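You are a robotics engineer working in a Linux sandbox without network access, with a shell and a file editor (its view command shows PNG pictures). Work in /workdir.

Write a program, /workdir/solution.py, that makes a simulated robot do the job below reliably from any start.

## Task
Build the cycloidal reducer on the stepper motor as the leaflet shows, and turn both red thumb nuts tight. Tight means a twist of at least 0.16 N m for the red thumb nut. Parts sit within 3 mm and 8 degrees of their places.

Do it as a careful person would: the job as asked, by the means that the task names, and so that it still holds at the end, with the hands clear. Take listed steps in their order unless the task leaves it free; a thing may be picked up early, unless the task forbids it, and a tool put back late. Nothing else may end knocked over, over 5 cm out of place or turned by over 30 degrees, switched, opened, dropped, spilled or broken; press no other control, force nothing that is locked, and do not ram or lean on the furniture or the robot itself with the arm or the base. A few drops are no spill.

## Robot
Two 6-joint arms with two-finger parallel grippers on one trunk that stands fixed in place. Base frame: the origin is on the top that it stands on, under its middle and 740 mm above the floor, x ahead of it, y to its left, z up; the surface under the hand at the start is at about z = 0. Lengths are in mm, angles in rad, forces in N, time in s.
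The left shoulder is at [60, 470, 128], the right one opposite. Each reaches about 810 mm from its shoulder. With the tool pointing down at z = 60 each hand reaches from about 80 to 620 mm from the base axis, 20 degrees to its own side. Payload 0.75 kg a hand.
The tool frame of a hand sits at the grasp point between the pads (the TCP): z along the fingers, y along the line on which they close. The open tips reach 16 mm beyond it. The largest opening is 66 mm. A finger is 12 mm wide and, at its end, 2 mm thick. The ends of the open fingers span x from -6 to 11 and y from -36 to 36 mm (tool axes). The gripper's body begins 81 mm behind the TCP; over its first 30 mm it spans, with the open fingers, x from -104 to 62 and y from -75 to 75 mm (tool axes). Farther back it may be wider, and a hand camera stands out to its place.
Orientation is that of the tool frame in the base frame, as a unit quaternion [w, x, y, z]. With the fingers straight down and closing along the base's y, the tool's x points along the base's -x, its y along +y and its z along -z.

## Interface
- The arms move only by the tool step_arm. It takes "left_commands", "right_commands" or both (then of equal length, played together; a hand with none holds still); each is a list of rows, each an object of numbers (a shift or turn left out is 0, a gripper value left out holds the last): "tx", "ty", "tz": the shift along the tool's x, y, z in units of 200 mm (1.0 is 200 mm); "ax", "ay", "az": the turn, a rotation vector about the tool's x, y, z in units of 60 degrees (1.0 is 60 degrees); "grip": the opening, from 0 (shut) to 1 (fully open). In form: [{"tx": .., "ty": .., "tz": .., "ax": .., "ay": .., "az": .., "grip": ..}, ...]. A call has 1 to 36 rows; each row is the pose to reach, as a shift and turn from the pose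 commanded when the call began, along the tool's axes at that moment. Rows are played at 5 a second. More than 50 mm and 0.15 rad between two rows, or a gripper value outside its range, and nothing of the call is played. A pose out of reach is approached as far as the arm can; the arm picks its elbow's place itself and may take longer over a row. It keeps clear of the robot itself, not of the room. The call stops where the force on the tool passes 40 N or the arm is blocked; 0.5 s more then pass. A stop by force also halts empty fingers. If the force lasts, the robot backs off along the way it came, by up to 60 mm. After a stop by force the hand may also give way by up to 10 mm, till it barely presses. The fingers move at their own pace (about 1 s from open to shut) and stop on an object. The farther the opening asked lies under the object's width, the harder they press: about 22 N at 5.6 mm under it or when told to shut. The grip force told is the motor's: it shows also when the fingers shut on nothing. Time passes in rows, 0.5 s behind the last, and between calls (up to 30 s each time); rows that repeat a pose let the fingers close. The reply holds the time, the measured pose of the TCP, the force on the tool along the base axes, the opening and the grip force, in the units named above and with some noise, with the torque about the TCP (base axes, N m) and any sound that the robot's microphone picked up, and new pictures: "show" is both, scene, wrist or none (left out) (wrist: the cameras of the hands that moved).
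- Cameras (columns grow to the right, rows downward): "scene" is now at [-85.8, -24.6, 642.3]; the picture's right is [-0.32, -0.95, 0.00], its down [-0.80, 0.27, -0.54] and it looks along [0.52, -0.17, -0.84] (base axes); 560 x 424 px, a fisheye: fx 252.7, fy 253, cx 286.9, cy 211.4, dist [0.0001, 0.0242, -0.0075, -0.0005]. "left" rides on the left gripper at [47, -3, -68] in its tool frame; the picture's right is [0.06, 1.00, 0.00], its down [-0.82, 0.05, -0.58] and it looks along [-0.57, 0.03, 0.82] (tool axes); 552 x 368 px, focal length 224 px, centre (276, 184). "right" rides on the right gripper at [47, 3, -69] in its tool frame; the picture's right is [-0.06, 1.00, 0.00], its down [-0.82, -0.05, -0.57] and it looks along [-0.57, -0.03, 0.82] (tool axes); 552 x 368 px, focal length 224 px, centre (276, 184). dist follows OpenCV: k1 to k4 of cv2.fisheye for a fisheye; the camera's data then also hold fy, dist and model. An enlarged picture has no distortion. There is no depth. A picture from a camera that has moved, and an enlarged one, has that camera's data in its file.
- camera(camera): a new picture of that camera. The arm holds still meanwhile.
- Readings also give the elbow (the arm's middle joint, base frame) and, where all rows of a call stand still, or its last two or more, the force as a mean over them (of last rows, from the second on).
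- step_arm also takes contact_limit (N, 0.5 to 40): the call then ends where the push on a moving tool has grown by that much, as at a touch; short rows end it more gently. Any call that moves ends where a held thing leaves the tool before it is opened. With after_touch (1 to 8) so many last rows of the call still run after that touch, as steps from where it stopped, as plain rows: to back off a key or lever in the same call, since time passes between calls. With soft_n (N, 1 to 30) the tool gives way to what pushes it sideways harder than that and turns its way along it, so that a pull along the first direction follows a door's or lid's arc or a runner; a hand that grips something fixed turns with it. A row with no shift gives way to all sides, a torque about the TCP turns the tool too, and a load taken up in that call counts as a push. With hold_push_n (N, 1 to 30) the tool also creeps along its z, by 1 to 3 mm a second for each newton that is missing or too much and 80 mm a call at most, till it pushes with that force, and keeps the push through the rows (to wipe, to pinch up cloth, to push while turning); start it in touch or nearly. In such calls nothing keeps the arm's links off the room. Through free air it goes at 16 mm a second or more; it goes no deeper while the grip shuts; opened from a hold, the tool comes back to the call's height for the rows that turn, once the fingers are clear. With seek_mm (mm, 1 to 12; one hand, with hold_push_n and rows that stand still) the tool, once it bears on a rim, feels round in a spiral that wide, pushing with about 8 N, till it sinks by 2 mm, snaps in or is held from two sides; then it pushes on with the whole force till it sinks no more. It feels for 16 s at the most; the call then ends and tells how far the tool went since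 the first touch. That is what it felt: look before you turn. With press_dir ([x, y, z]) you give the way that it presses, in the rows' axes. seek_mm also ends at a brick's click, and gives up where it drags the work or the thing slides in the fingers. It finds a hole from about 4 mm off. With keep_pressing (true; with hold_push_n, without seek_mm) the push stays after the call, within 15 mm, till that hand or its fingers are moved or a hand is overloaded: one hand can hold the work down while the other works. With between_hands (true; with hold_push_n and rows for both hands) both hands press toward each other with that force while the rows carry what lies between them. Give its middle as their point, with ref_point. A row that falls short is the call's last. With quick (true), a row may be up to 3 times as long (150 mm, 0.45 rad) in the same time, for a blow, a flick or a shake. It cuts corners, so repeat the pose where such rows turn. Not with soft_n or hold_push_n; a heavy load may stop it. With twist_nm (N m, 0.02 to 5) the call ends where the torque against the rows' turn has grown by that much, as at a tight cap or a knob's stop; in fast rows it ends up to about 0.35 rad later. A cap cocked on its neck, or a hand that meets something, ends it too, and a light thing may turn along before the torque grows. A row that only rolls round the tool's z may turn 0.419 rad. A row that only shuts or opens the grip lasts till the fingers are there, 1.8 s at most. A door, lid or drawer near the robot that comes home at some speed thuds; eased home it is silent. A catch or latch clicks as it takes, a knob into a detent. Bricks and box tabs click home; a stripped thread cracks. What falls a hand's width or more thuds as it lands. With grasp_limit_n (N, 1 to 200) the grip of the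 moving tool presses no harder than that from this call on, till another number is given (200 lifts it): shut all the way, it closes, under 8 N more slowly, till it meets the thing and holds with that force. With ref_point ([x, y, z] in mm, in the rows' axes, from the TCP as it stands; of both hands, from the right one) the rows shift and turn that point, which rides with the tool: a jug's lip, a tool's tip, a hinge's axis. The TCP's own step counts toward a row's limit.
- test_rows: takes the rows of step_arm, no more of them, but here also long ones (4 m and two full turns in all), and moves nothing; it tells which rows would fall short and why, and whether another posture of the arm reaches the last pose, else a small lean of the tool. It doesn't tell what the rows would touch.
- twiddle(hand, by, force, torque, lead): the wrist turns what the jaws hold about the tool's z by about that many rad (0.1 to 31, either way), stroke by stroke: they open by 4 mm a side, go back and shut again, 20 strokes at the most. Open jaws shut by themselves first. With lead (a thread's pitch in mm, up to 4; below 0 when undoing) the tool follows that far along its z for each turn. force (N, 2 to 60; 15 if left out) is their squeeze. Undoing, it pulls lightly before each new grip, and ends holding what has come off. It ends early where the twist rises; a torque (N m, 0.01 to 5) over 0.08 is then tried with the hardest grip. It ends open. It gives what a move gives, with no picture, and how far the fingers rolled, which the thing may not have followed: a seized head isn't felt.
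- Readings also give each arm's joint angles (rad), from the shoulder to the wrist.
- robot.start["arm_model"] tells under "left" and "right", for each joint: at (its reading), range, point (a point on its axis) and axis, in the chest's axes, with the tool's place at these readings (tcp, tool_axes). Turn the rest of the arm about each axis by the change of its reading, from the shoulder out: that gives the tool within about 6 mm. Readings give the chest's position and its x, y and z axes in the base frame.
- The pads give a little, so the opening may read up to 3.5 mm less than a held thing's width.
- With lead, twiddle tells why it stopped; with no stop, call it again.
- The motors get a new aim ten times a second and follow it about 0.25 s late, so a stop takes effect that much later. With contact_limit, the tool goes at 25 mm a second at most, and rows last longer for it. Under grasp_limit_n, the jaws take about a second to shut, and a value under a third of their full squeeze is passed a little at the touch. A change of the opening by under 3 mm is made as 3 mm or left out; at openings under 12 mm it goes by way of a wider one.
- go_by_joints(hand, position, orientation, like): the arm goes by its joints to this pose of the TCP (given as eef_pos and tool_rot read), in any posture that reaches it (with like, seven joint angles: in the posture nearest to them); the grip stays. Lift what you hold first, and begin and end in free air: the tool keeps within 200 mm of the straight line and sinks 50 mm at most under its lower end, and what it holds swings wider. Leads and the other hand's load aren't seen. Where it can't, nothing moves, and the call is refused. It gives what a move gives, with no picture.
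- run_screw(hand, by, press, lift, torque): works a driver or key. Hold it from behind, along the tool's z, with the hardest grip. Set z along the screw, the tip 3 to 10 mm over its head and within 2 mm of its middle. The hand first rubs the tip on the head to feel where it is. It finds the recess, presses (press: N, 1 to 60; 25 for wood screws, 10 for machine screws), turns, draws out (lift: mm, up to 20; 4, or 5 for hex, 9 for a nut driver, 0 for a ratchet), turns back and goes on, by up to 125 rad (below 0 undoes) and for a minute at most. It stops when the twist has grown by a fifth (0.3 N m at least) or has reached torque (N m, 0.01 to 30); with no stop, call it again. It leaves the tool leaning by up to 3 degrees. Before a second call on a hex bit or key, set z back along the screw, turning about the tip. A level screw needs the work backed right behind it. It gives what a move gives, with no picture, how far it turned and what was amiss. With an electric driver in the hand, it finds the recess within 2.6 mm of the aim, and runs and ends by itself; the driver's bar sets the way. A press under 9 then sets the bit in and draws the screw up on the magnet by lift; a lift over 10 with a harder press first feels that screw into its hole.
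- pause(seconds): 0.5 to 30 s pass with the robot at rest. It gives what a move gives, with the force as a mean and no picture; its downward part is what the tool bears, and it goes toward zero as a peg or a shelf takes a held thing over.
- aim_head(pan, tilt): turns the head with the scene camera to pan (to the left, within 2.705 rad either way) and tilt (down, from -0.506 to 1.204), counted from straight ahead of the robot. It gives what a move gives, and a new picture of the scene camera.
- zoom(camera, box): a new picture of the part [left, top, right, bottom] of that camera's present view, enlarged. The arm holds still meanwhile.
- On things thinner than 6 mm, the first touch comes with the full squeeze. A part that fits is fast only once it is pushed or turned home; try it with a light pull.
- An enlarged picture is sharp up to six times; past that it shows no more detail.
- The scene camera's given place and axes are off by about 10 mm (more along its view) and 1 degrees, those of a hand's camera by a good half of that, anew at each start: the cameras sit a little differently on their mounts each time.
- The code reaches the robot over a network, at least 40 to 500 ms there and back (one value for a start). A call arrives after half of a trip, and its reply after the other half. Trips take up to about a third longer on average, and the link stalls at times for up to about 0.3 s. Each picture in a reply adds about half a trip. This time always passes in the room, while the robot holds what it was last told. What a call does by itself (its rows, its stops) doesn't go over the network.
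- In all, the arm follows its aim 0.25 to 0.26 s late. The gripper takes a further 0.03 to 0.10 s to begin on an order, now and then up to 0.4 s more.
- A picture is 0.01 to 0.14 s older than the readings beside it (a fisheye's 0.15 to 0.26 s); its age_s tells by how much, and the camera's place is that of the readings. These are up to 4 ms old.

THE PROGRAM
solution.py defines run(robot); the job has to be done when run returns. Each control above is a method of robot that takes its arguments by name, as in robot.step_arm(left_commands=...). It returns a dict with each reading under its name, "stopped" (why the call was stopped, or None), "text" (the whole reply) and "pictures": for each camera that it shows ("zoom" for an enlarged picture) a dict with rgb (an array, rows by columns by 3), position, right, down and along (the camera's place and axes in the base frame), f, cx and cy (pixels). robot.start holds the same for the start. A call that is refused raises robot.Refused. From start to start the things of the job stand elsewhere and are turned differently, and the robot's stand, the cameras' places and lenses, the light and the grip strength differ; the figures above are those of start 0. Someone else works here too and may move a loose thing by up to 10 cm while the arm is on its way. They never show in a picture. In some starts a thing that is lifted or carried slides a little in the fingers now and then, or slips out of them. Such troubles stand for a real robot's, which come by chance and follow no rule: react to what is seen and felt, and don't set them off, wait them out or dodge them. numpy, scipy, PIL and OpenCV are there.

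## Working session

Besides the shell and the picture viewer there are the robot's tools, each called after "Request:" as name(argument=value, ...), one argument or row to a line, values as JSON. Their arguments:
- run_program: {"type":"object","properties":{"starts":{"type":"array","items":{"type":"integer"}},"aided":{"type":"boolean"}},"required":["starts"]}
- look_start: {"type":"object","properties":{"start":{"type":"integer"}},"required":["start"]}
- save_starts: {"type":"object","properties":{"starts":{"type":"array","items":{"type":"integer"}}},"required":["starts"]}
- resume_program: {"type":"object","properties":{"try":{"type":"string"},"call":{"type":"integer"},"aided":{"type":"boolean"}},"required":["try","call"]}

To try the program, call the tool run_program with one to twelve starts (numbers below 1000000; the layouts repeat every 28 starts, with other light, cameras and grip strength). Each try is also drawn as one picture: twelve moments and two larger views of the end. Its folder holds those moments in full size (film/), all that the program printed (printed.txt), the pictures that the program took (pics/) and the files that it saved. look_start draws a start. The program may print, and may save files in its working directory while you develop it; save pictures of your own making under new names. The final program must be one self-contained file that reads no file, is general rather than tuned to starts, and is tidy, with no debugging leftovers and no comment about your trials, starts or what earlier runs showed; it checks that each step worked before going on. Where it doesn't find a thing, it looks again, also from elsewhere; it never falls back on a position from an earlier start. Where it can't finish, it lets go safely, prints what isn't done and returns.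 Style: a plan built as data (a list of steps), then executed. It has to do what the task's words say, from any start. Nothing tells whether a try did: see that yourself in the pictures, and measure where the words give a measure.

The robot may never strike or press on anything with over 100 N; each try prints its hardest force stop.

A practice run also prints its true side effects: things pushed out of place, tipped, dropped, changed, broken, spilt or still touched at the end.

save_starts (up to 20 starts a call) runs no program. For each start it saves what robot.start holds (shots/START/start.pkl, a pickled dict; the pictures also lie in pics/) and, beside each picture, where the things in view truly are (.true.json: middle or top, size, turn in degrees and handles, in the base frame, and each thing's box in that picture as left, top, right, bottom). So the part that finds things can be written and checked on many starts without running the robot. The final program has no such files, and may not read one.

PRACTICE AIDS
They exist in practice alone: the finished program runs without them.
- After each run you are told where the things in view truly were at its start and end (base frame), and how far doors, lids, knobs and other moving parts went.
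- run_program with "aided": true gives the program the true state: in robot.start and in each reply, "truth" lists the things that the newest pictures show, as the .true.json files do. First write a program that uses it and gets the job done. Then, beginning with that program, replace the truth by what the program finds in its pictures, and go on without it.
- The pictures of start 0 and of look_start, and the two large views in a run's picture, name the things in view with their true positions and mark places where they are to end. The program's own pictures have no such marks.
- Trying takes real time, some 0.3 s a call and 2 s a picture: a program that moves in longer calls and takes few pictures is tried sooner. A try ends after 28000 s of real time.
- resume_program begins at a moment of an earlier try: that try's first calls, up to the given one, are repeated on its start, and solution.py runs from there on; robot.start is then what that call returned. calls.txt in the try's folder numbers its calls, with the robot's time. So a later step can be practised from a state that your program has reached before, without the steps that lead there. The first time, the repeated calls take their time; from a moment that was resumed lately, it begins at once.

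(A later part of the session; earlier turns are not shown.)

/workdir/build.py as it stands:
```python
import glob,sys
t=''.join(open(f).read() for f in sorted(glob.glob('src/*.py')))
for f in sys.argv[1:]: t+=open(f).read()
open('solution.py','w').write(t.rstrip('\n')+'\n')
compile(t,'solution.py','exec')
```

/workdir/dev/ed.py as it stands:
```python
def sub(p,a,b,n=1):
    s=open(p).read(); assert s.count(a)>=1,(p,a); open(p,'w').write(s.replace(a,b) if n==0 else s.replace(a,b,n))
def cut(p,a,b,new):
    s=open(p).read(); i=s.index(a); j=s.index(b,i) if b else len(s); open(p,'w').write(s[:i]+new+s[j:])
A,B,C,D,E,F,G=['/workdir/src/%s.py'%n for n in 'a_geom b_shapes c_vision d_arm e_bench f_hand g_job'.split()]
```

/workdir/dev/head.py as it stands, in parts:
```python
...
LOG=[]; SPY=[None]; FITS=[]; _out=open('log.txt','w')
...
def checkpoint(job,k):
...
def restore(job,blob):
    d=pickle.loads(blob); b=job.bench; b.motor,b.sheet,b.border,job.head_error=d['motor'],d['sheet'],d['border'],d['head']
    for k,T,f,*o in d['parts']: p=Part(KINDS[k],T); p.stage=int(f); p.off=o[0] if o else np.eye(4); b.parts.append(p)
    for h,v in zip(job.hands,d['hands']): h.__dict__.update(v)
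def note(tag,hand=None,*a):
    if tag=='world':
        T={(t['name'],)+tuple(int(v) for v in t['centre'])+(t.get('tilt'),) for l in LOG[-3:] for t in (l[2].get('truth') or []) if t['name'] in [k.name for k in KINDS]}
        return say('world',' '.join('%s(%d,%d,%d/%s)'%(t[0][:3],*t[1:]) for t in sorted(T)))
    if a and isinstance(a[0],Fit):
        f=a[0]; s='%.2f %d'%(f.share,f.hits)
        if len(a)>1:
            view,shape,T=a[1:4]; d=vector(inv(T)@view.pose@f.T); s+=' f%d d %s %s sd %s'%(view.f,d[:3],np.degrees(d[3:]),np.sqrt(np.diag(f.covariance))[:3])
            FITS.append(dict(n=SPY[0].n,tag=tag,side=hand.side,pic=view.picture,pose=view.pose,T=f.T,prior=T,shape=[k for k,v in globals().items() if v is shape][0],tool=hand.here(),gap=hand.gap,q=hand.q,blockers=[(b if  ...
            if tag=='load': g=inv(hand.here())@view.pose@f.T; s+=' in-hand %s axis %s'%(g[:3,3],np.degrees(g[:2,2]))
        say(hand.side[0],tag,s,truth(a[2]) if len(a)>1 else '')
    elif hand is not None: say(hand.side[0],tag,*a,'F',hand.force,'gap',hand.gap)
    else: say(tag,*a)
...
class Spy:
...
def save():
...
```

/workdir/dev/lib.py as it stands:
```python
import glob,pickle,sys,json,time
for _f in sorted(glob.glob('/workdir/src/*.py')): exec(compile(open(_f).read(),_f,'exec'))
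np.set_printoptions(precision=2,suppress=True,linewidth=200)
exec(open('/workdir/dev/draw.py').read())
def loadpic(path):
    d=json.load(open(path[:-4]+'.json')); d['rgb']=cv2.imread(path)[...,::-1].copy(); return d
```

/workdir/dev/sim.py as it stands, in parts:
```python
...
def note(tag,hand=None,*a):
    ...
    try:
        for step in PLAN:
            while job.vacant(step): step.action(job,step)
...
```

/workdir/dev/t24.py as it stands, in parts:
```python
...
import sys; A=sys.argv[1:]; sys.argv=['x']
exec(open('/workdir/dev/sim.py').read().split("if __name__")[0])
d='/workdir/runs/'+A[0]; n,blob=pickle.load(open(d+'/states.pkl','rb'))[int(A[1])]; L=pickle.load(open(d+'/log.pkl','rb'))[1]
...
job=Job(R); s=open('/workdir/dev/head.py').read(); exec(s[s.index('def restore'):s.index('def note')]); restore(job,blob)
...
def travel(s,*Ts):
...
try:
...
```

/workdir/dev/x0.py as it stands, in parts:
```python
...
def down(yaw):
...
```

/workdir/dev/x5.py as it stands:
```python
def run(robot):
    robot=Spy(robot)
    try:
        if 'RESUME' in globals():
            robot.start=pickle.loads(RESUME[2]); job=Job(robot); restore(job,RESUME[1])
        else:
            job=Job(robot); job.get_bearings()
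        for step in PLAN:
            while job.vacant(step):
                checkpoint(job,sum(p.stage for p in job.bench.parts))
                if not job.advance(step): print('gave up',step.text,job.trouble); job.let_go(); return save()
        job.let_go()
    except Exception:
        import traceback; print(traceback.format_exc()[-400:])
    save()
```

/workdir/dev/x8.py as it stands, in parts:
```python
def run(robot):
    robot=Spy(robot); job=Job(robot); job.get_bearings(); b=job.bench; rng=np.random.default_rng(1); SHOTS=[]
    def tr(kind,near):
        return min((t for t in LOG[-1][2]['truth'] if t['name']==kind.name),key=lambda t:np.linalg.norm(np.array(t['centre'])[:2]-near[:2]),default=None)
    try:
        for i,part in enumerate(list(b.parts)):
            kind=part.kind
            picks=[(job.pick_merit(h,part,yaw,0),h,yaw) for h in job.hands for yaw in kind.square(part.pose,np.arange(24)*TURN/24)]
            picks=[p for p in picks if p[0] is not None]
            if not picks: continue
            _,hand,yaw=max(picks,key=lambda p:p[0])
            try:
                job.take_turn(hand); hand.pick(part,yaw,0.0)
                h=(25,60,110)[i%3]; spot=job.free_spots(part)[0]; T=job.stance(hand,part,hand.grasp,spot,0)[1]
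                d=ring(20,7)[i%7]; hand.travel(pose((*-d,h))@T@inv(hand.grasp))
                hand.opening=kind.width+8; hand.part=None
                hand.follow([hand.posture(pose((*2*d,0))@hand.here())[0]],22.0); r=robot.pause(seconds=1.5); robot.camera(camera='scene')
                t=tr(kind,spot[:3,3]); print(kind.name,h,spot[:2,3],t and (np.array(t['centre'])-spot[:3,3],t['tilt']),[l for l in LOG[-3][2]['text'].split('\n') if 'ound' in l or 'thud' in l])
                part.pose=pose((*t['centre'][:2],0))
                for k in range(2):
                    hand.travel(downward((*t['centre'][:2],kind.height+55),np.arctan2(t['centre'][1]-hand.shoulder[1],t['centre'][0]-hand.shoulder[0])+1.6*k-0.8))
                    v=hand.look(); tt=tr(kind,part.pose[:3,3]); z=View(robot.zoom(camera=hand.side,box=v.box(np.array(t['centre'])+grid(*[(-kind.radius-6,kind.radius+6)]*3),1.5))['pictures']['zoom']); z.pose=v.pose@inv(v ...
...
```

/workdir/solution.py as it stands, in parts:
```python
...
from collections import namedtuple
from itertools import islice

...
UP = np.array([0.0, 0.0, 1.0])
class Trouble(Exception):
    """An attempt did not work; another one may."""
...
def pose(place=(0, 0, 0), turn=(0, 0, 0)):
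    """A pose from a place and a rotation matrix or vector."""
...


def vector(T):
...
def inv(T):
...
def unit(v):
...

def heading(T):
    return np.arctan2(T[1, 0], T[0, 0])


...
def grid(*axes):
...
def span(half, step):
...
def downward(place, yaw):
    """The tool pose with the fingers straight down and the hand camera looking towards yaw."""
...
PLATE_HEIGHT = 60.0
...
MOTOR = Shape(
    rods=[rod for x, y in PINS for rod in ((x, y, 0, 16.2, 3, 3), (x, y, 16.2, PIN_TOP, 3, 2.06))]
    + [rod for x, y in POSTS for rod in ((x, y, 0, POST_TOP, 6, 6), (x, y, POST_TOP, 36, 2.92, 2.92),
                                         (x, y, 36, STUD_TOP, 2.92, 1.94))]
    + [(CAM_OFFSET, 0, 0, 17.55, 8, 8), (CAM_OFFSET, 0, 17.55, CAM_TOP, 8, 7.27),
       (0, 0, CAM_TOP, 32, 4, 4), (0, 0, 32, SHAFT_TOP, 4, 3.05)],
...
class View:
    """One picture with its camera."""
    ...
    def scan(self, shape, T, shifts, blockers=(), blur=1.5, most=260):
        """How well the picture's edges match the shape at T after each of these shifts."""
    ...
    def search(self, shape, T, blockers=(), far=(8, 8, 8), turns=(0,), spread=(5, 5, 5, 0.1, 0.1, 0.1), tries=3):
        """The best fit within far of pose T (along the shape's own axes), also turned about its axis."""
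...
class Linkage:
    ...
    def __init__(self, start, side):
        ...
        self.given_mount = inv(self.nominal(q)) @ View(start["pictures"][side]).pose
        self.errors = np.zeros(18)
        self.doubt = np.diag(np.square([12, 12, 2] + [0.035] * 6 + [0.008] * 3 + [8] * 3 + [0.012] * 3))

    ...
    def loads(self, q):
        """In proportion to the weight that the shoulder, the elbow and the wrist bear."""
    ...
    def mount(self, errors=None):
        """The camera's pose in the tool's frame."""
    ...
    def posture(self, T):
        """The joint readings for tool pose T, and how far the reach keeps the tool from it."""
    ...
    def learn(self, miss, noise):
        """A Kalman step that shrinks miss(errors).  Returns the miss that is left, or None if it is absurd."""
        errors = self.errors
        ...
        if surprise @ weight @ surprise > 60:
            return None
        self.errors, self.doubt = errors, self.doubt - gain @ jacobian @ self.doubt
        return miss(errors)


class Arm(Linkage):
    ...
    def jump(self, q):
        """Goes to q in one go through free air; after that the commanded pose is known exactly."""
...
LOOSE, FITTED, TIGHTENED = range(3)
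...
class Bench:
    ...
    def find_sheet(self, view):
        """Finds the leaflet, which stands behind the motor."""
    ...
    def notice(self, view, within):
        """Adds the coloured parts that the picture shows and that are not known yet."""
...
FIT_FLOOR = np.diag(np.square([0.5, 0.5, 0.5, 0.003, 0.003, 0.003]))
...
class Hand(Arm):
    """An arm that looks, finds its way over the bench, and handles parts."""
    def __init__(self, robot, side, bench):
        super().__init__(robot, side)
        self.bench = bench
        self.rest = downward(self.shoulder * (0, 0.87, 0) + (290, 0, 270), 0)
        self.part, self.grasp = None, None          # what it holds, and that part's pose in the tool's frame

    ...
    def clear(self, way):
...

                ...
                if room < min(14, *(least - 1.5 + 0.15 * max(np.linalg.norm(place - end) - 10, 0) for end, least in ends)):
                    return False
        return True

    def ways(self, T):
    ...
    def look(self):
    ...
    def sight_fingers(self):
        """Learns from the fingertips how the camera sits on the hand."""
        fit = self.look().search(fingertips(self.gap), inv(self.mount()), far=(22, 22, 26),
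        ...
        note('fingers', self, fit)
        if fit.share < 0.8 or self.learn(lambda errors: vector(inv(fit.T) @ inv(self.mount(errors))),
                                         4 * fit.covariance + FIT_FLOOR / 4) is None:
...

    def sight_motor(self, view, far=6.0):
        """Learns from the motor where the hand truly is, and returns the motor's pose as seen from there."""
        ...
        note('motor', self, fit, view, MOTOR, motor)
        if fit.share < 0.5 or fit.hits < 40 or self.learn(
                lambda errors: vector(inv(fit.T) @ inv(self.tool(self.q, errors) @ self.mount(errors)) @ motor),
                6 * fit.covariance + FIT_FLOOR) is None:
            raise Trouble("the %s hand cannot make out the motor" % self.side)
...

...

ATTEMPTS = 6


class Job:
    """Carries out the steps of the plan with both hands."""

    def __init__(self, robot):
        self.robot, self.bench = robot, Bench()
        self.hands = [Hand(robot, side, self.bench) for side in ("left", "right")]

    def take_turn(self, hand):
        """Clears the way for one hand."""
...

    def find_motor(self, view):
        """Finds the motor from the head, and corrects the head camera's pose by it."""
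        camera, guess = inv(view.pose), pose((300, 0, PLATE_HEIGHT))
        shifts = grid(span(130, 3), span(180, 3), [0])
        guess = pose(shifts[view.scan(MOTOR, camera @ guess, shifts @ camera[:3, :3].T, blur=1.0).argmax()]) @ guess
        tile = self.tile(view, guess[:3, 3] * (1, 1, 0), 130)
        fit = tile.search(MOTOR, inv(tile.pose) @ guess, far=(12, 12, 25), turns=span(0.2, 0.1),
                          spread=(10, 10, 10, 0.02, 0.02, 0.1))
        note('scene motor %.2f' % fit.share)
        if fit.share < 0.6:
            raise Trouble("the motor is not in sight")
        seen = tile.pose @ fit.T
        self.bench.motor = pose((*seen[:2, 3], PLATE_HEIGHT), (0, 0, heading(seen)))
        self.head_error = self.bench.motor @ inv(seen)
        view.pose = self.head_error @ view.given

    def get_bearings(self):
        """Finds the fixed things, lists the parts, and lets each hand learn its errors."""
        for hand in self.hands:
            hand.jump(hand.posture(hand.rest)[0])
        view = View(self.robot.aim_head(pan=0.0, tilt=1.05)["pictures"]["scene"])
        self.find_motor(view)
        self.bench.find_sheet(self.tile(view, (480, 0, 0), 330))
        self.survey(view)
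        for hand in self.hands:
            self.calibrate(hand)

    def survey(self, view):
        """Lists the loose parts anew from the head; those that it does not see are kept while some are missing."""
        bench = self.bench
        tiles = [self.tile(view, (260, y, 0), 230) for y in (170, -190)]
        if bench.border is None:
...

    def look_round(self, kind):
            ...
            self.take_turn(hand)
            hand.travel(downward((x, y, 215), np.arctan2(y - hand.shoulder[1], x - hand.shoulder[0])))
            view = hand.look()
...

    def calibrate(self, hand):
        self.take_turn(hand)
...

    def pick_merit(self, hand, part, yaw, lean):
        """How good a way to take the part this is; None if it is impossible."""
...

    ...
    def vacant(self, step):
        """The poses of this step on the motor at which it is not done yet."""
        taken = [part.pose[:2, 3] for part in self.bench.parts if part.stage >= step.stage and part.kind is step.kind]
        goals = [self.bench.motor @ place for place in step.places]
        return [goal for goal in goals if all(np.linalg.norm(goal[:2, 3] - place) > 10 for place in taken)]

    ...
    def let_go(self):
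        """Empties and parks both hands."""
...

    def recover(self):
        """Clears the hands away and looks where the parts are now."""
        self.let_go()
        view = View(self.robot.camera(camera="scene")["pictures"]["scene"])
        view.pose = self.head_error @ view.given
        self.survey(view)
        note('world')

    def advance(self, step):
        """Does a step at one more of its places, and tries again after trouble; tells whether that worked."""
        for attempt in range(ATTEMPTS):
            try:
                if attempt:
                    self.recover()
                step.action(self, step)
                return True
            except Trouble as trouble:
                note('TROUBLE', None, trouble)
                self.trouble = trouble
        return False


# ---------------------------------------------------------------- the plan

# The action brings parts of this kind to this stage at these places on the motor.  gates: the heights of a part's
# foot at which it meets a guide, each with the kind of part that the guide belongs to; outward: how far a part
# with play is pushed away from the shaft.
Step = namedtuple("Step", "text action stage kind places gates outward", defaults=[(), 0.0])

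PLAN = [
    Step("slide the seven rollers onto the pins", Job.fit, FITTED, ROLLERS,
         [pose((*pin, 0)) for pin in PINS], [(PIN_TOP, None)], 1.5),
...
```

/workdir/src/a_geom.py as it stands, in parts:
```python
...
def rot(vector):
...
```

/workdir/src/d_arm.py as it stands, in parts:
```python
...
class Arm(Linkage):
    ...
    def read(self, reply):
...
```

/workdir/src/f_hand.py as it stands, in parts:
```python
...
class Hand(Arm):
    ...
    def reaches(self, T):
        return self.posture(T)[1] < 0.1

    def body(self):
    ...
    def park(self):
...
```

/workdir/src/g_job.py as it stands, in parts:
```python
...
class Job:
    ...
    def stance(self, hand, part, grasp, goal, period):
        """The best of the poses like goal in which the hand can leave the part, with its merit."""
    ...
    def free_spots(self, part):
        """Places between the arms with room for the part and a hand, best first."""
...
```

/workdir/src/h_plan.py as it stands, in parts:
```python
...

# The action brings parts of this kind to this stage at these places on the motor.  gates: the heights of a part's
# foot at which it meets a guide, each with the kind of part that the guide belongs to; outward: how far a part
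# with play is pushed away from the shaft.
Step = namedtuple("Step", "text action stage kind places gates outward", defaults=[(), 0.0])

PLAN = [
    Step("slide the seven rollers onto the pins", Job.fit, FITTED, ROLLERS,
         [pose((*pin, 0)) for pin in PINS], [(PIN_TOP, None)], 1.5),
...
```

Request:
run_program(
  starts=[9,3],
  aided=true,
)

```text
start 9: the program ran to its end; ended at 68 s after 40 calls; force stops 0; side effects: cy roller4 is still touched; picture: runs/027_start9/film.png
truly, at the start (base frame, mm): roller middle [315.0, 164.0, 8.0], turned 89.0 degrees; roller middle [392.0, 150.0, 8.0], turned 25.0 degrees; roller middle [323.0, 280.0, 8.0], turned -32.0 degrees; roller middle [398.0, -7.0, 8.0], turned -94.0 degrees; lobed disc middle [181.0, -66.0, 10.0], turned 9.0 degrees; output flange middle [80.0, -216.0, 24.0], turned 2.0 degrees; cover middle [369.0, -215.0, 8.0], turned 49.0 degrees; red thumb nut middle [297.0, -326.0, 7.0], turned -19.0 degrees; red thumb nut middle [173.0, 2.0, 7.0], turned 78.0 degrees; leaflet middle [566.0, 53.0, 133.0], turned -89.0 degrees; brass thumb nut middle [265.0, 375.0, 7.0], turned 90.0 degrees; brass thumb nut middle [205.0, 375.0, 7.0], turned 90.0 degrees; toothed rack middle [270.0, 476.0, 16.0], turned 86.0 degrees; cover plate middle [355.0, 475.0, 9.0], turned -2.0 degrees; toothed rack middle [194.0, 475.0, 16.0], turned -87.0 degrees
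truly, at the end (base frame, mm): roller middle [315.0, 164.0, 8.0], turned 89.0 degrees; roller middle [322.0, 280.0, 27.0], turned -32.0 degrees; roller middle [398.0, -7.0, 8.0], turned -94.0 degrees; lobed disc middle [181.0, -66.0, 10.0], turned 9.0 degrees; output flange middle [80.0, -216.0, 24.0], turned 2.0 degrees; cover middle [369.0, -215.0, 8.0], turned 49.0 degrees; red thumb nut middle [297.0, -326.0, 7.0], turned -19.0 degrees; red thumb nut middle [173.0, 2.0, 7.0], turned 78.0 degrees; brass thumb nut middle [265.0, 375.0, 7.0], turned 90.0 degrees; brass thumb nut middle [205.0, 375.0, 7.0], turned 90.0 degrees; toothed rack middle [270.0, 476.0, 16.0], turned 86.0 degrees; cover plate middle [355.0, 475.0, 9.0], turned -2.0 degrees; toothed rack middle [194.0, 475.0, 16.0], turned -87.0 degrees; leaflet middle [566.0, 53.0, 133.0], turned -89.0 degrees; leaflet middle [543.0, 640.0, 133.0], turned -90.0 degrees
Traceback (most recent call last):
  File "solution.py", line 1579, in run
    d=ring(20,7)[i%7]; hand.travel(pose((*-d,h))@T@inv(hand.grasp))
                                   ~~~~~~~~~~~~~^~
ValueError: matmul: Input operand 1 does not have enough dimensions (has 0, gufunc core with signature (n?,k),(k,m?)->(n?,m?) requires 1)

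start 3: the program ran to its end; ended at 134 s after 86 calls; force stops 0; side effects: cy roller4 is still touched; picture: runs/027_start3/film.png
truly, at the start (base frame, mm): roller middle [305.0, 136.0, 8.0], turned -35.0 degrees; roller middle [416.0, -82.0, 8.0], turned 89.0 degrees; lobed disc middle [392.0, 203.0, 10.0], turned -4.0 degrees; output flange middle [296.0, 199.0, 24.0], turned 5.0 degrees; cover middle [341.0, -201.0, 8.0], turned -137.0 degrees; red thumb nut middle [171.0, -196.0, 7.0], turned -149.0 degrees; red thumb nut middle [217.0, -168.0, 7.0], turned 167.0 degrees; cover plate middle [355.0, 475.0, 9.0], turned -2.0 degrees; brass thumb nut middle [265.0, 375.0, 7.0], turned 90.0 degrees; leaflet middle [566.0, 38.0, 133.0], turned -88.0 degrees; toothed rack middle [270.0, 476.0, 16.0], turned 86.0 degrees; brass thumb nut middle [205.0, 375.0, 7.0], turned 90.0 degrees; leaflet middle [543.0, 640.0, 133.0], turned -90.0 degrees; toothed rack middle [194.0, 475.0, 16.0], turned -87.0 degrees
truly, at the end (base frame, mm): roller middle [175.0, 19.0, 8.0], turned -28.0 degrees; roller middle [204.0, 84.0, 8.0], turned 112.0 degrees; roller middle [186.0, -126.0, 8.0], turned 160.0 degrees; roller middle [157.0, -67.0, 8.0], turned -90.0 degrees; roller middle [204.0, 1.0, 27.0], turned 93.0 degrees; roller middle [416.0, -82.0, 8.0], turned 89.0 degrees; lobed disc middle [392.0, 203.0, 10.0], turned -4.0 degrees; output flange middle [296.0, 199.0, 24.0], turned 5.0 degrees; cover middle [341.0, -201.0, 8.0], turned -137.0 degrees; red thumb nut middle [171.0, -196.0, 7.0], turned -149.0 degrees; red thumb nut middle [217.0, -168.0, 7.0], turned 167.0 degrees; toothed rack middle [270.0, 476.0, 16.0], turned 86.0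 degrees; brass thumb nut middle [265.0, 375.0, 7.0], turned 90.0 degrees; brass thumb nut middle [205.0, 375.0, 7.0], turned 90.0 degrees; cover plate middle [355.0, 475.0, 9.0], turned -2.0 degrees; toothed rack middle [194.0, 475.0, 16.0], turned -87.0 degrees
roller 60 [180. -60.] (array([-23.,  -7.,   8.]), 0) []
roller 110 [180.  30.] (array([ -5., -11.,   8.]), 0) []
Traceback (most recent call last):
  File "solution.py", line 1579, in run
    d=ring(20,7)[i%7]; hand.travel(pose((*-d,h))@T@inv(hand.grasp))
                                   ~~~~~~~~~~~~~^~
ValueError: matmul: Input operand 1 does not have enough dimensions (has 0, gufunc core with signature (n?,k),(k,m?)->(n?,m?) requires 1)
```

```bash
cd /workdir && cat > /tmp/e.py <<'E'
exec(open('dev/ed.py').read())
X='dev/x8.py'
sub(X,"spot=job.free_spots(part)[0]; T=job.stance(hand,part,hand.grasp,spot,0)[1]","spot,T=next((s,T) for s in job.free_spots(part) for T in [job.stance(hand,part,hand.grasp,s,0)[1]] if T is not None)")
sub(X,"r=robot.pause(seconds=1.5); robot.camera(camera='scene')","r=robot.pause(seconds=1.5); part.pose=spot; hand.park(); robot.camera(camera='scene')")
sub(X,",[l for l in LOG[-3][2]['text'].split('\\n') if 'ound' in l or 'thud' in l])",")")
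sub(X,"h=(25,60,110)[i%3]","h=(40,110,80)[i%3]")
E
python3 /tmp/e.py; python3 build.py dev/head.py dev/x8.py
```

```text
(no output)
```

Request:
run_program(
  starts=[9,3],
  aided=true,
)

```text
start 9: the program ran to its end; ended at 508 s after 307 calls; force stops 0; side effects: none; picture: runs/028_start9/film.png
truly, at the start (base frame, mm): roller middle [315.0, 164.0, 8.0], turned 89.0 degrees; roller middle [392.0, 150.0, 8.0], turned 25.0 degrees; roller middle [323.0, 280.0, 8.0], turned -32.0 degrees; roller middle [398.0, -7.0, 8.0], turned -94.0 degrees; lobed disc middle [181.0, -66.0, 10.0], turned 9.0 degrees; output flange middle [80.0, -216.0, 24.0], turned 2.0 degrees; cover middle [369.0, -215.0, 8.0], turned 49.0 degrees; red thumb nut middle [297.0, -326.0, 7.0], turned -19.0 degrees; red thumb nut middle [173.0, 2.0, 7.0], turned 78.0 degrees; leaflet middle [566.0, 53.0, 133.0], turned -89.0 degrees; brass thumb nut middle [265.0, 375.0, 7.0], turned 90.0 degrees; brass thumb nut middle [205.0, 375.0, 7.0], turned 90.0 degrees; toothed rack middle [270.0, 476.0, 16.0], turned 86.0 degrees; cover plate middle [355.0, 475.0, 9.0], turned -2.0 degrees; toothed rack middle [194.0, 475.0, 16.0], turned -87.0 degrees
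truly, at the end (base frame, mm): roller middle [258.0, -78.0, 8.0], turned 76.0 degrees; roller middle [377.0, 38.0, 8.0], turned 75.0 degrees; roller middle [114.0, -141.0, 8.0], turned 87.0 degrees; roller middle [394.0, -32.0, 6.0], turned 178.0 degrees; lobed disc middle [151.0, -95.0, 10.0], turned -30.0 degrees; output flange middle [80.0, -216.0, 24.0], turned 2.0 degrees; cover middle [360.0, -144.0, 8.0], turned -43.0 degrees; red thumb nut middle [187.0, -18.0, 7.0], turned -159.0 degrees; red thumb nut middle [190.0, 178.0, 7.0], turned -134.0 degrees; brass thumb nut middle [265.0, 375.0, 7.0], turned 90.0 degrees; toothed rack middle [270.0, 476.0, 16.0], turned 86.0 degrees; brass thumb nut middle [205.0, 375.0, 7.0], turned 90.0 degrees; cover plate middle [355.0, 475.0, 9.0], turned -2.0 degrees; toothed rack middle [194.0, 475.0, 16.0], turned -87.0 degrees; leaflet middle [543.0, 640.0, 133.0], turned -90.0 degrees
roller 40 [120. 150.] (array([-18.,  -4.,   8.]), 0)
roller 110 [390.  60.] (array([-13., -22.,   8.]), 0)
roller 80 [390. -15.] (array([  4., -17.,   6.]), 90)
roller 40 [150.  60.] (array([24.,  7.,  6.]), 90)
roller 110 [150. 120.] (array([-1., 11.,  6.]), 90)
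roller 80 [255. -90.] (array([ 3., 12.,  8.]), 0)
red thumb nut 40 [210. 135.] (array([-20.,  43.,   7.]), 180)
roller 110 [ 135. -135.] (array([-21.,  -6.,   8.]), 0)
lobed disc 80 [165. -75.] (array([-13., -19.,  10.]), 0)
red thumb nut 110 [165.   0.] (array([ 22., -18.,   7.]), 180)
cover 80 [ 345. -150.] (array([15.,  6.,  8.]), 0)

start 3: the program ran to its end; ended at 476 s after 296 calls; force stops 0; side effects: none; picture: runs/028_start3/film.png
truly, at the start (base frame, mm): roller middle [305.0, 136.0, 8.0], turned -35.0 degrees; roller middle [416.0, -82.0, 8.0], turned 89.0 degrees; lobed disc middle [392.0, 203.0, 10.0], turned -4.0 degrees; output flange middle [296.0, 199.0, 24.0], turned 5.0 degrees; cover middle [341.0, -201.0, 8.0], turned -137.0 degrees; red thumb nut middle [171.0, -196.0, 7.0], turned -149.0 degrees; red thumb nut middle [217.0, -168.0, 7.0], turned 167.0 degrees; cover plate middle [355.0, 475.0, 9.0], turned -2.0 degrees; brass thumb nut middle [265.0, 375.0, 7.0], turned 90.0 degrees; leaflet middle [566.0, 38.0, 133.0], turned -88.0 degrees; toothed rack middle [270.0, 476.0, 16.0], turned 86.0 degrees; brass thumb nut middle [205.0, 375.0, 7.0], turned 90.0 degrees; leaflet middle [543.0, 640.0, 133.0], turned -90.0 degrees; toothed rack middle [194.0, 475.0, 16.0], turned -87.0 degrees
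truly, at the end (base frame, mm): roller middle [177.0, 21.0, 8.0], turned -38.0 degrees; roller middle [188.0, 91.0, 8.0], turned -37.0 degrees; roller middle [371.0, -65.0, 8.0], turned 75.0 degrees; roller middle [158.0, -68.0, 8.0], turned -90.0 degrees; roller middle [161.0, -150.0, 6.0], turned -139.0 degrees; roller middle [278.0, -70.0, 8.0], turned -137.0 degrees; lobed disc middle [115.0, 179.0, 10.0], turned 180.0 degrees; output flange middle [197.0, 230.0, 22.0], turned -72.0 degrees; cover middle [359.0, -206.0, 8.0], turned 135.0 degrees; red thumb nut middle [270.0, -131.0, 7.0], turned -83.0 degrees; red thumb nut middle [344.0, -104.0, 7.0], turned -82.0 degrees; toothed rack middle [270.0, 476.0, 16.0], turned 86.0 degrees; brass thumb nut middle [265.0, 375.0, 7.0], turned 90.0 degrees; brass thumb nut middle [205.0, 375.0, 7.0], turned 90.0 degrees; cover plate middle [355.0, 475.0, 9.0], turned -2.0 degrees; toothed rack middle [194.0, 475.0, 16.0], turned -87.0 degrees
roller 110 [180. -60.] (array([-22.,  -8.,   8.]), 0)
roller 80 [180.  30.] (array([-3., -9.,  8.]), 0)
roller 40 [ 135. -135.] (array([ 26., -15.,   6.]), 90)
roller 110 [180.  75.] (array([ 8., 16.,  8.]), 0)
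lobed disc 80 [120. 150.] (array([-5., 29., 10.]), 0)
output flange 40 [240. 150.] (array([-43.,  80.,  22.]), 120)
roller 110 [ 240. -105.] (array([-25.,   9.,   8.]), 0)
roller 80 [390. -60.] (array([-19.,  -5.,   8.]), 0)
red thumb nut 40 [ 270. -120.] (array([  0., -11.,   7.]), 0)
red thumb nut 110 [ 330. -105.] (array([14.,  1.,  7.]), 0)
cover 80 [ 345. -225.] (array([14., 19.,  8.]), 0)
```

```bash
cd /workdir && cat /tmp/sim1.txt
cat > /tmp/e.py <<'E'
exec(open('dev/ed.py').read())
H='/workdir/src/h_plan.py'
sub(G,'''ATTEMPTS = 6


class Job:''','''class Job:''')
sub(G,'''        self.hands = [Hand(robot, side, self.bench) for side in ("left", "right")]
''','''        self.hands = [Hand(robot, side, self.bench) for side in ("left", "right")]
        self.head_error = None
''')
cut(G,'    def find_motor(','    def survey(','''    def find_motor(self, view):
        """Finds the motor from the head, and corrects the head camera's pose by it; tells whether it was there."""
        camera, guess = inv(view.pose), pose((300, 0, PLATE_HEIGHT))
        shifts = grid(span(130, 3), span(180, 3), [0])
        guess = pose(shifts[view.scan(MOTOR, camera @ guess, shifts @ camera[:3, :3].T, blur=1.0).argmax()]) @ guess
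        tile = self.tile(view, guess[:3, 3] * (1, 1, 0), 130)
        fit = tile.search(MOTOR, inv(tile.pose) @ guess, far=(12, 12, 25), turns=span(0.2, 0.1),
                          spread=(10, 10, 10, 0.02, 0.02, 0.1))
        note('scene motor %.2f' % fit.share)
        if fit.share > 0.6:
            seen = tile.pose @ fit.T
            self.bench.motor = pose((*seen[:2, 3], PLATE_HEIGHT), (0, 0, heading(seen)))
            self.head_error = self.bench.motor @ inv(seen)
            view.pose = self.head_error @ view.given
        return fit.share > 0.6

    def lost(self, step):
        return self.bench.sheet is None

    def get_bearings(self, step):
        """Takes the hands out of the head's sight, finds the motor and the leaflet, and lists the parts."""
        for hand in self.hands:
            hand.jump(hand.posture(hand.rest)[0])
        for pan, tilt in ((0.0, 1.05), (0.2, 0.95), (-0.2, 1.15)):
            view = View(self.robot.aim_head(pan=pan, tilt=tilt)["pictures"]["scene"])
            if self.find_motor(view):
                self.bench.find_sheet(self.tile(view, (480, 0, 0), 330))
                return self.survey(view)
        raise Trouble("the motor is not in sight")

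''')
cut(G,'    def calibrate(','    def pick_merit','''    def untaught(self, step):
        return [hand for hand in self.hands if not hand.taught]

    def teach(self, step):
        """Lets one hand learn its errors from its fingertips and from four sights of the motor."""
        hand, motor = self.untaught(step)[0], self.bench.motor[:3, 3] * (1, 1, 0)
        self.take_turn(hand)
        hand.forget()
        outward = unit(motor - hand.shoulder * (1, 1, 0))
        doubts, fingers_seen = [8.0, 10.0, 14.0, 35.0], hand.sight_fingers()
        for turn, height, back in ((0, 215, 0), (1.4, 185, 30), (-1.4, 185, 30), (0, 160, 0),
                                   (0.7, 200, 15), (-0.7, 200, 15), (2.1, 185, 30), (-2.1, 185, 30)):
            hand.travel(downward(motor - back * outward + height * UP, azimuth(outward) + turn))
            fingers_seen = fingers_seen or hand.sight_fingers()
            view = hand.look()
            with suppress(Trouble):
                hand.sight_motor(view, doubts[-1])
                doubts.pop()
                self.bench.notice(view, 200)
            if not doubts:
                break
        hand.taught = fingers_seen and not doubts
        if not hand.taught:
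            raise Trouble("the %s hand cannot tell where it is" % hand.side)

''')
sub(G,'np.arctan2(y - hand.shoulder[1], x - hand.shoulder[0])','azimuth((x, y) - hand.shoulder[:2])')
sub(A,'''def heading(T):
    return np.arctan2(T[1, 0], T[0, 0])
''','''def azimuth(v):
    return np.arctan2(v[1], v[0])


def heading(T):
    return azimuth(T[:, 0])
''')
sub(A,'from itertools import','from contextlib import suppress\nfrom itertools import')
sub(D,'''        self.errors = np.zeros(18)
''','''        self.forget()

    def forget(self):
        self.errors = np.zeros(18)
''')
sub(F,'''        """Learns from the fingertips how the camera sits on the hand."""''','''        """Learns from the fingertips how the camera sits on the hand; tells whether it made them out."""''')
cut(F,'        if fit.share < 0.8 or self.learn(lambda errors: vector(inv(fit.T) @ inv(self.mount','    def sight_motor','''        return fit.share > 0.8 and self.learn(lambda errors: vector(inv(fit.T) @ inv(self.mount(errors))),
                                              4 * fit.covariance + FIT_FLOOR / 4)

''')
sub(F,'if fit.share < 0.5 or fit.hits < 40 or self.learn(','if fit.share < 0.5 or fit.hits < 40 or not self.learn(')
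sub(F,'6 * fit.covariance + FIT_FLOOR) is None:','6 * fit.covariance + FIT_FLOOR):')
sub(D,'''Returns the miss that is left, or None if it is absurd."""''','''It is not taken if the miss is absurd; tells whether it was."""''')
sub(D,'''            return None
        self.errors, self.doubt = errors, self.doubt - gain @ jacobian @ self.doubt
        return miss(errors)''','''            return False
        self.errors, self.doubt = errors, self.doubt - gain @ jacobian @ self.doubt
        return True''')
sub(F,'''        self.bench = bench
''','''        self.bench, self.taught = bench, False
''')
sub(G,'''        taken = [part.pose[:2, 3] for part in self.bench.parts if part.stage >= step.stage and part.kind is step.kind]
''','''        if self.bench.motor is None:
            return step.places
        taken = [part.pose[:2, 3] for part in self.bench.parts if part.stage >= step.stage and part.kind is step.kind]
''')
cut(G,'    def recover(',None,'''    def recover(self):
        """Clears the hands away and looks where the parts are now."""
        if self.bench.sheet is not None:
            self.let_go()
            view = View(self.robot.camera(camera="scene")["pictures"]["scene"])
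            view.pose = self.head_error @ view.given
            self.survey(view)
            note('world')

    def carry_out(self, plan):
        """Works on the first step that is not done, till all are or there is too much trouble; returns those left."""
        troubles = 0
        for _ in range(MOST_ACTIONS):
            step = next((step for step in plan if step.left(self, step)), None)
            if step is None or troubles == MOST_TROUBLES:
                break
            try:
                if troubles:
                    self.recover()
                note('CHECKPOINT', self)
                step.action(self, step)
                troubles = 0
            except Trouble as trouble:
                note('TROUBLE', None, trouble)
                print("Trouble while trying to %s: %s." % (step.text, trouble))
                troubles += 1
        for _ in range(3 if self.bench.sheet is not None else 0):
            with suppress(Trouble):
                self.let_go()
        return [step for step in plan if step.left(self, step)]
''')
sub(G,'''class Job:''','''MOST_ACTIONS, MOST_TROUBLES = 70, 7         # in all; in a row


class Job:''')
s=open(H).read()
s=s.replace('''# The action brings parts of this kind to this stage at these places on the motor.  gates: the heights of a part's
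# foot at which it meets a guide, each with the kind of part that the guide belongs to; outward: how far a part
# with play is pushed away from the shaft.
Step = namedtuple("Step", "text action stage kind places gates outward", defaults=[(), 0.0])

PLAN = [
''','''# A step's action is repeated while something is left of it.  It brings parts of one kind to a stage, at these places
# on the motor.  gates: the heights of a part's foot at which it meets a guide, each with the kind of part that the
# guide belongs to; outward: how far a part with play is pushed away from the shaft.
Step = namedtuple("Step", "text action left kind stage places gates outward", defaults=[None, None, (), (), 0.0])

PLAN = [
    Step("find the motor, the leaflet and the parts", Job.get_bearings, Job.lost),
    Step("let both hands learn where they truly are", Job.teach, Job.untaught),
''')
import re
s=re.sub(r'(Job\.fit|Job\.tighten), (FITTED|TIGHTENED), (\w+),',r'\1, Job.vacant, \3, \2,',s)
s+='''

def run(robot):
    left = Job(robot).carry_out(PLAN)
    for step in left:
        print("Not done: %s." % step.text)
    if not left:
        print("The reducer is built, and both nuts are tight.")
'''
open(H,'w').write(s)
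open('dev/x5.py','w').write('''_run=run; _init=Job.__init__
def print(*a):
    import builtins
    if not str(a[0]).startswith('Trouble'): builtins.print(*a)
def run(robot):
    robot=Spy(robot)
    if 'RESUME' in globals():
        robot.start=pickle.loads(RESUME[2])
        def init(s,r): _init(s,r); restore(s,RESUME[1])
        Job.__init__=init
    try: _run(robot)
    except Exception:
        import traceback; print(traceback.format_exc()[-400:])
    save()
''')
sub('dev/head.py',"    if tag=='world':","    if tag=='CHECKPOINT': return checkpoint(hand,sum(p.stage for p in hand.bench.parts)) if all(h.taught for h in hand.hands) else 0\n    if tag=='world':")
sub('dev/head.py',"    for h,v in zip(job.hands,d['hands']): h.__dict__.update(v)","    for h,v in zip(job.hands,d['hands']): h.__dict__.update(v); h.taught=True")
sub('dev/sim.py','for step in PLAN:','for step in PLAN[2:]:'); sub('dev/t24.py','for step in PLAN:','for step in PLAN[2:]:')
sub('dev/x8.py','job.get_bearings();','job.carry_out(PLAN[:2]);')
open('build.py','w').write('''import glob,sys,re
t=''.join(open(f).read() for f in sorted(glob.glob('src/*.py')))
if len(sys.argv)==1: t=re.sub(r'(?m)^ *note\\(.*\\n','',t)
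for f in sys.argv[1:]: t+=open(f).read()
open('solution.py','w').write(t.rstrip('\\n')+'\\n')
compile(t,'solution.py','exec')
''')
E
python3 /tmp/e.py; python3 build.py && grep -c note solution.py; python3 -m pyflakes solution.py 2>/dev/null | head;  python3 dev/sim.py 0 1; python3 build.py dev/head.py dev/x5.py; tail -32 src/h_plan.py
```

```text
100 ok5; 101 ok4; 102 ok3; 103 [330. -80.] FAIL the right hand finds no clear way [[114.0, 99.0]] @['fit', 'seat', 'travel'] 7s ~rrol(112,-251)l-0.30>(195,0)
104 ok3; 105 ok2; 106 ok3; 107 ok1; 108 ok3; 109 ok3; 110 ok3; 111 ok4; 112 ok3; 113 ok4; 114 ok2; 115 ok4; 116 ok4; 117 ok2; 118 ok2; 119 ok2; 120 ok4; 121 ok0; 122 ok6; 123 ok2; 124 ok4; 125 ok3; 126 ok3; 127 ok6; 128 ok4; 129 ok3; 130 ok2; 131 ok2; 132 ok5; 133 ok3; 134 ok2; 135 ok2; 136 ok3; 137 ok3; 138 ok3; 139 ok1; 140 ok4; 141 ok2; 142 ok2; 143 ok3; 144 ok3; 145 ok3; 146 ok3; 147 [280.  20.] FAIL the right hand finds no clear way [[84.0, 100.0]] @['fit', 'seat', 'travel'] 5s ~lrol(158,321)l-0.45>(180,-60)
148 ok2; 149 ok3; 150 ok6; 151 ok3; 152 ok6; 153 ok2; 154 ok3; 155 ok2; 156 [330. -80.] FAIL the right hand finds no clear way [[147.0, -269.0], [172.0, 194.0], [68.0, 116.0], [183.0, -315.0]] @['fit', 'pick', 'travel'] 4s 
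157 ok4; 158 ok3; 159 ok3; 0
0 ok4; 
# ---------------------------------------------------------------- the plan

# A step's action is repeated while something is left of it.  It brings parts of one kind to a stage, at these places
# on the motor.  gates: the heights of a part's foot at which it meets a guide, each with the kind of part that the
# guide belongs to; outward: how far a part with play is pushed away from the shaft.
Step = namedtuple("Step", "text action left kind stage places gates outward", defaults=[None, None, (), (), 0.0])

PLAN = [
    Step("find the motor, the leaflet and the parts", Job.get_bearings, Job.lost),
    Step("let both hands learn where they truly are", Job.teach, Job.untaught),
    Step("slide the seven rollers onto the pins", Job.fit, Job.vacant, ROLLERS, FITTED,
         [pose((*pin, 0)) for pin in PINS], [(PIN_TOP, None)], 1.5),
    Step("set the lobed disc on the cam", Job.fit, Job.vacant, DISCS, FITTED,
         [pose((CAM_OFFSET, 0, 0), (0, 0, TURN / 12))], [(SHAFT_TOP, None), (CAM_TOP, None), (16, None)]),
    Step("set the output flange's pins into the disc", Job.fit, Job.vacant, FLANGES, FITTED,
         [pose((0, 0, 3), (0, 0, TURN / 12))], [(17, None), (9.8, DISCS)]),
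    Step("lay the cover over the flange and the studs", Job.fit, Job.vacant, COVERS, FITTED,
         [pose((0, 0, 26))], [(50, FLANGES), (46, FLANGES), (STUD_TOP, None)]),
    Step("start both red thumb nuts on the studs", Job.fit, Job.vacant, NUTS, FITTED,
         [pose((*post, STUD_TOP - 1.4)) for post in POSTS], [(STUD_TOP, None)]),
    Step("turn both red thumb nuts tight", Job.tighten, Job.vacant, NUTS, TIGHTENED,
         [pose((*post, 30)) for post in POSTS]),
]


def run(robot):
    left = Job(robot).carry_out(PLAN)
    for step in left:
        print("Not done: %s." % step.text)
    if not left:
        print("The reducer is built, and both nuts are tight.")
```

```bash
cd /workdir && cat > /tmp/e.py <<'E'
exec(open('dev/ed.py').read())
sub(F,'''        return self.posture(T)[1] < 0.1
''','''        """Whether the arm gets to pose T without reaching closely past the trunk."""
        reach = T[:3, 3] - self.shoulder
        along, aside, _ = rot(-azimuth(reach) * UP) @ -self.shoulder
        return self.posture(T)[1] < 0.1 and (abs(aside) > 150 or np.hypot(*reach[:2]) < along + 45)
''')
E
python3 /tmp/e.py; for s in 103 147 156; do python3 dev/sim.py $s 1; done; python3 build.py dev/head.py dev/x5.py; (nice python3 dev/sim.py 200 200 > /tmp/sim1.txt 2>&1 &)
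```

```text
103 ok3; 147 ok3; 156 ok6; 
```

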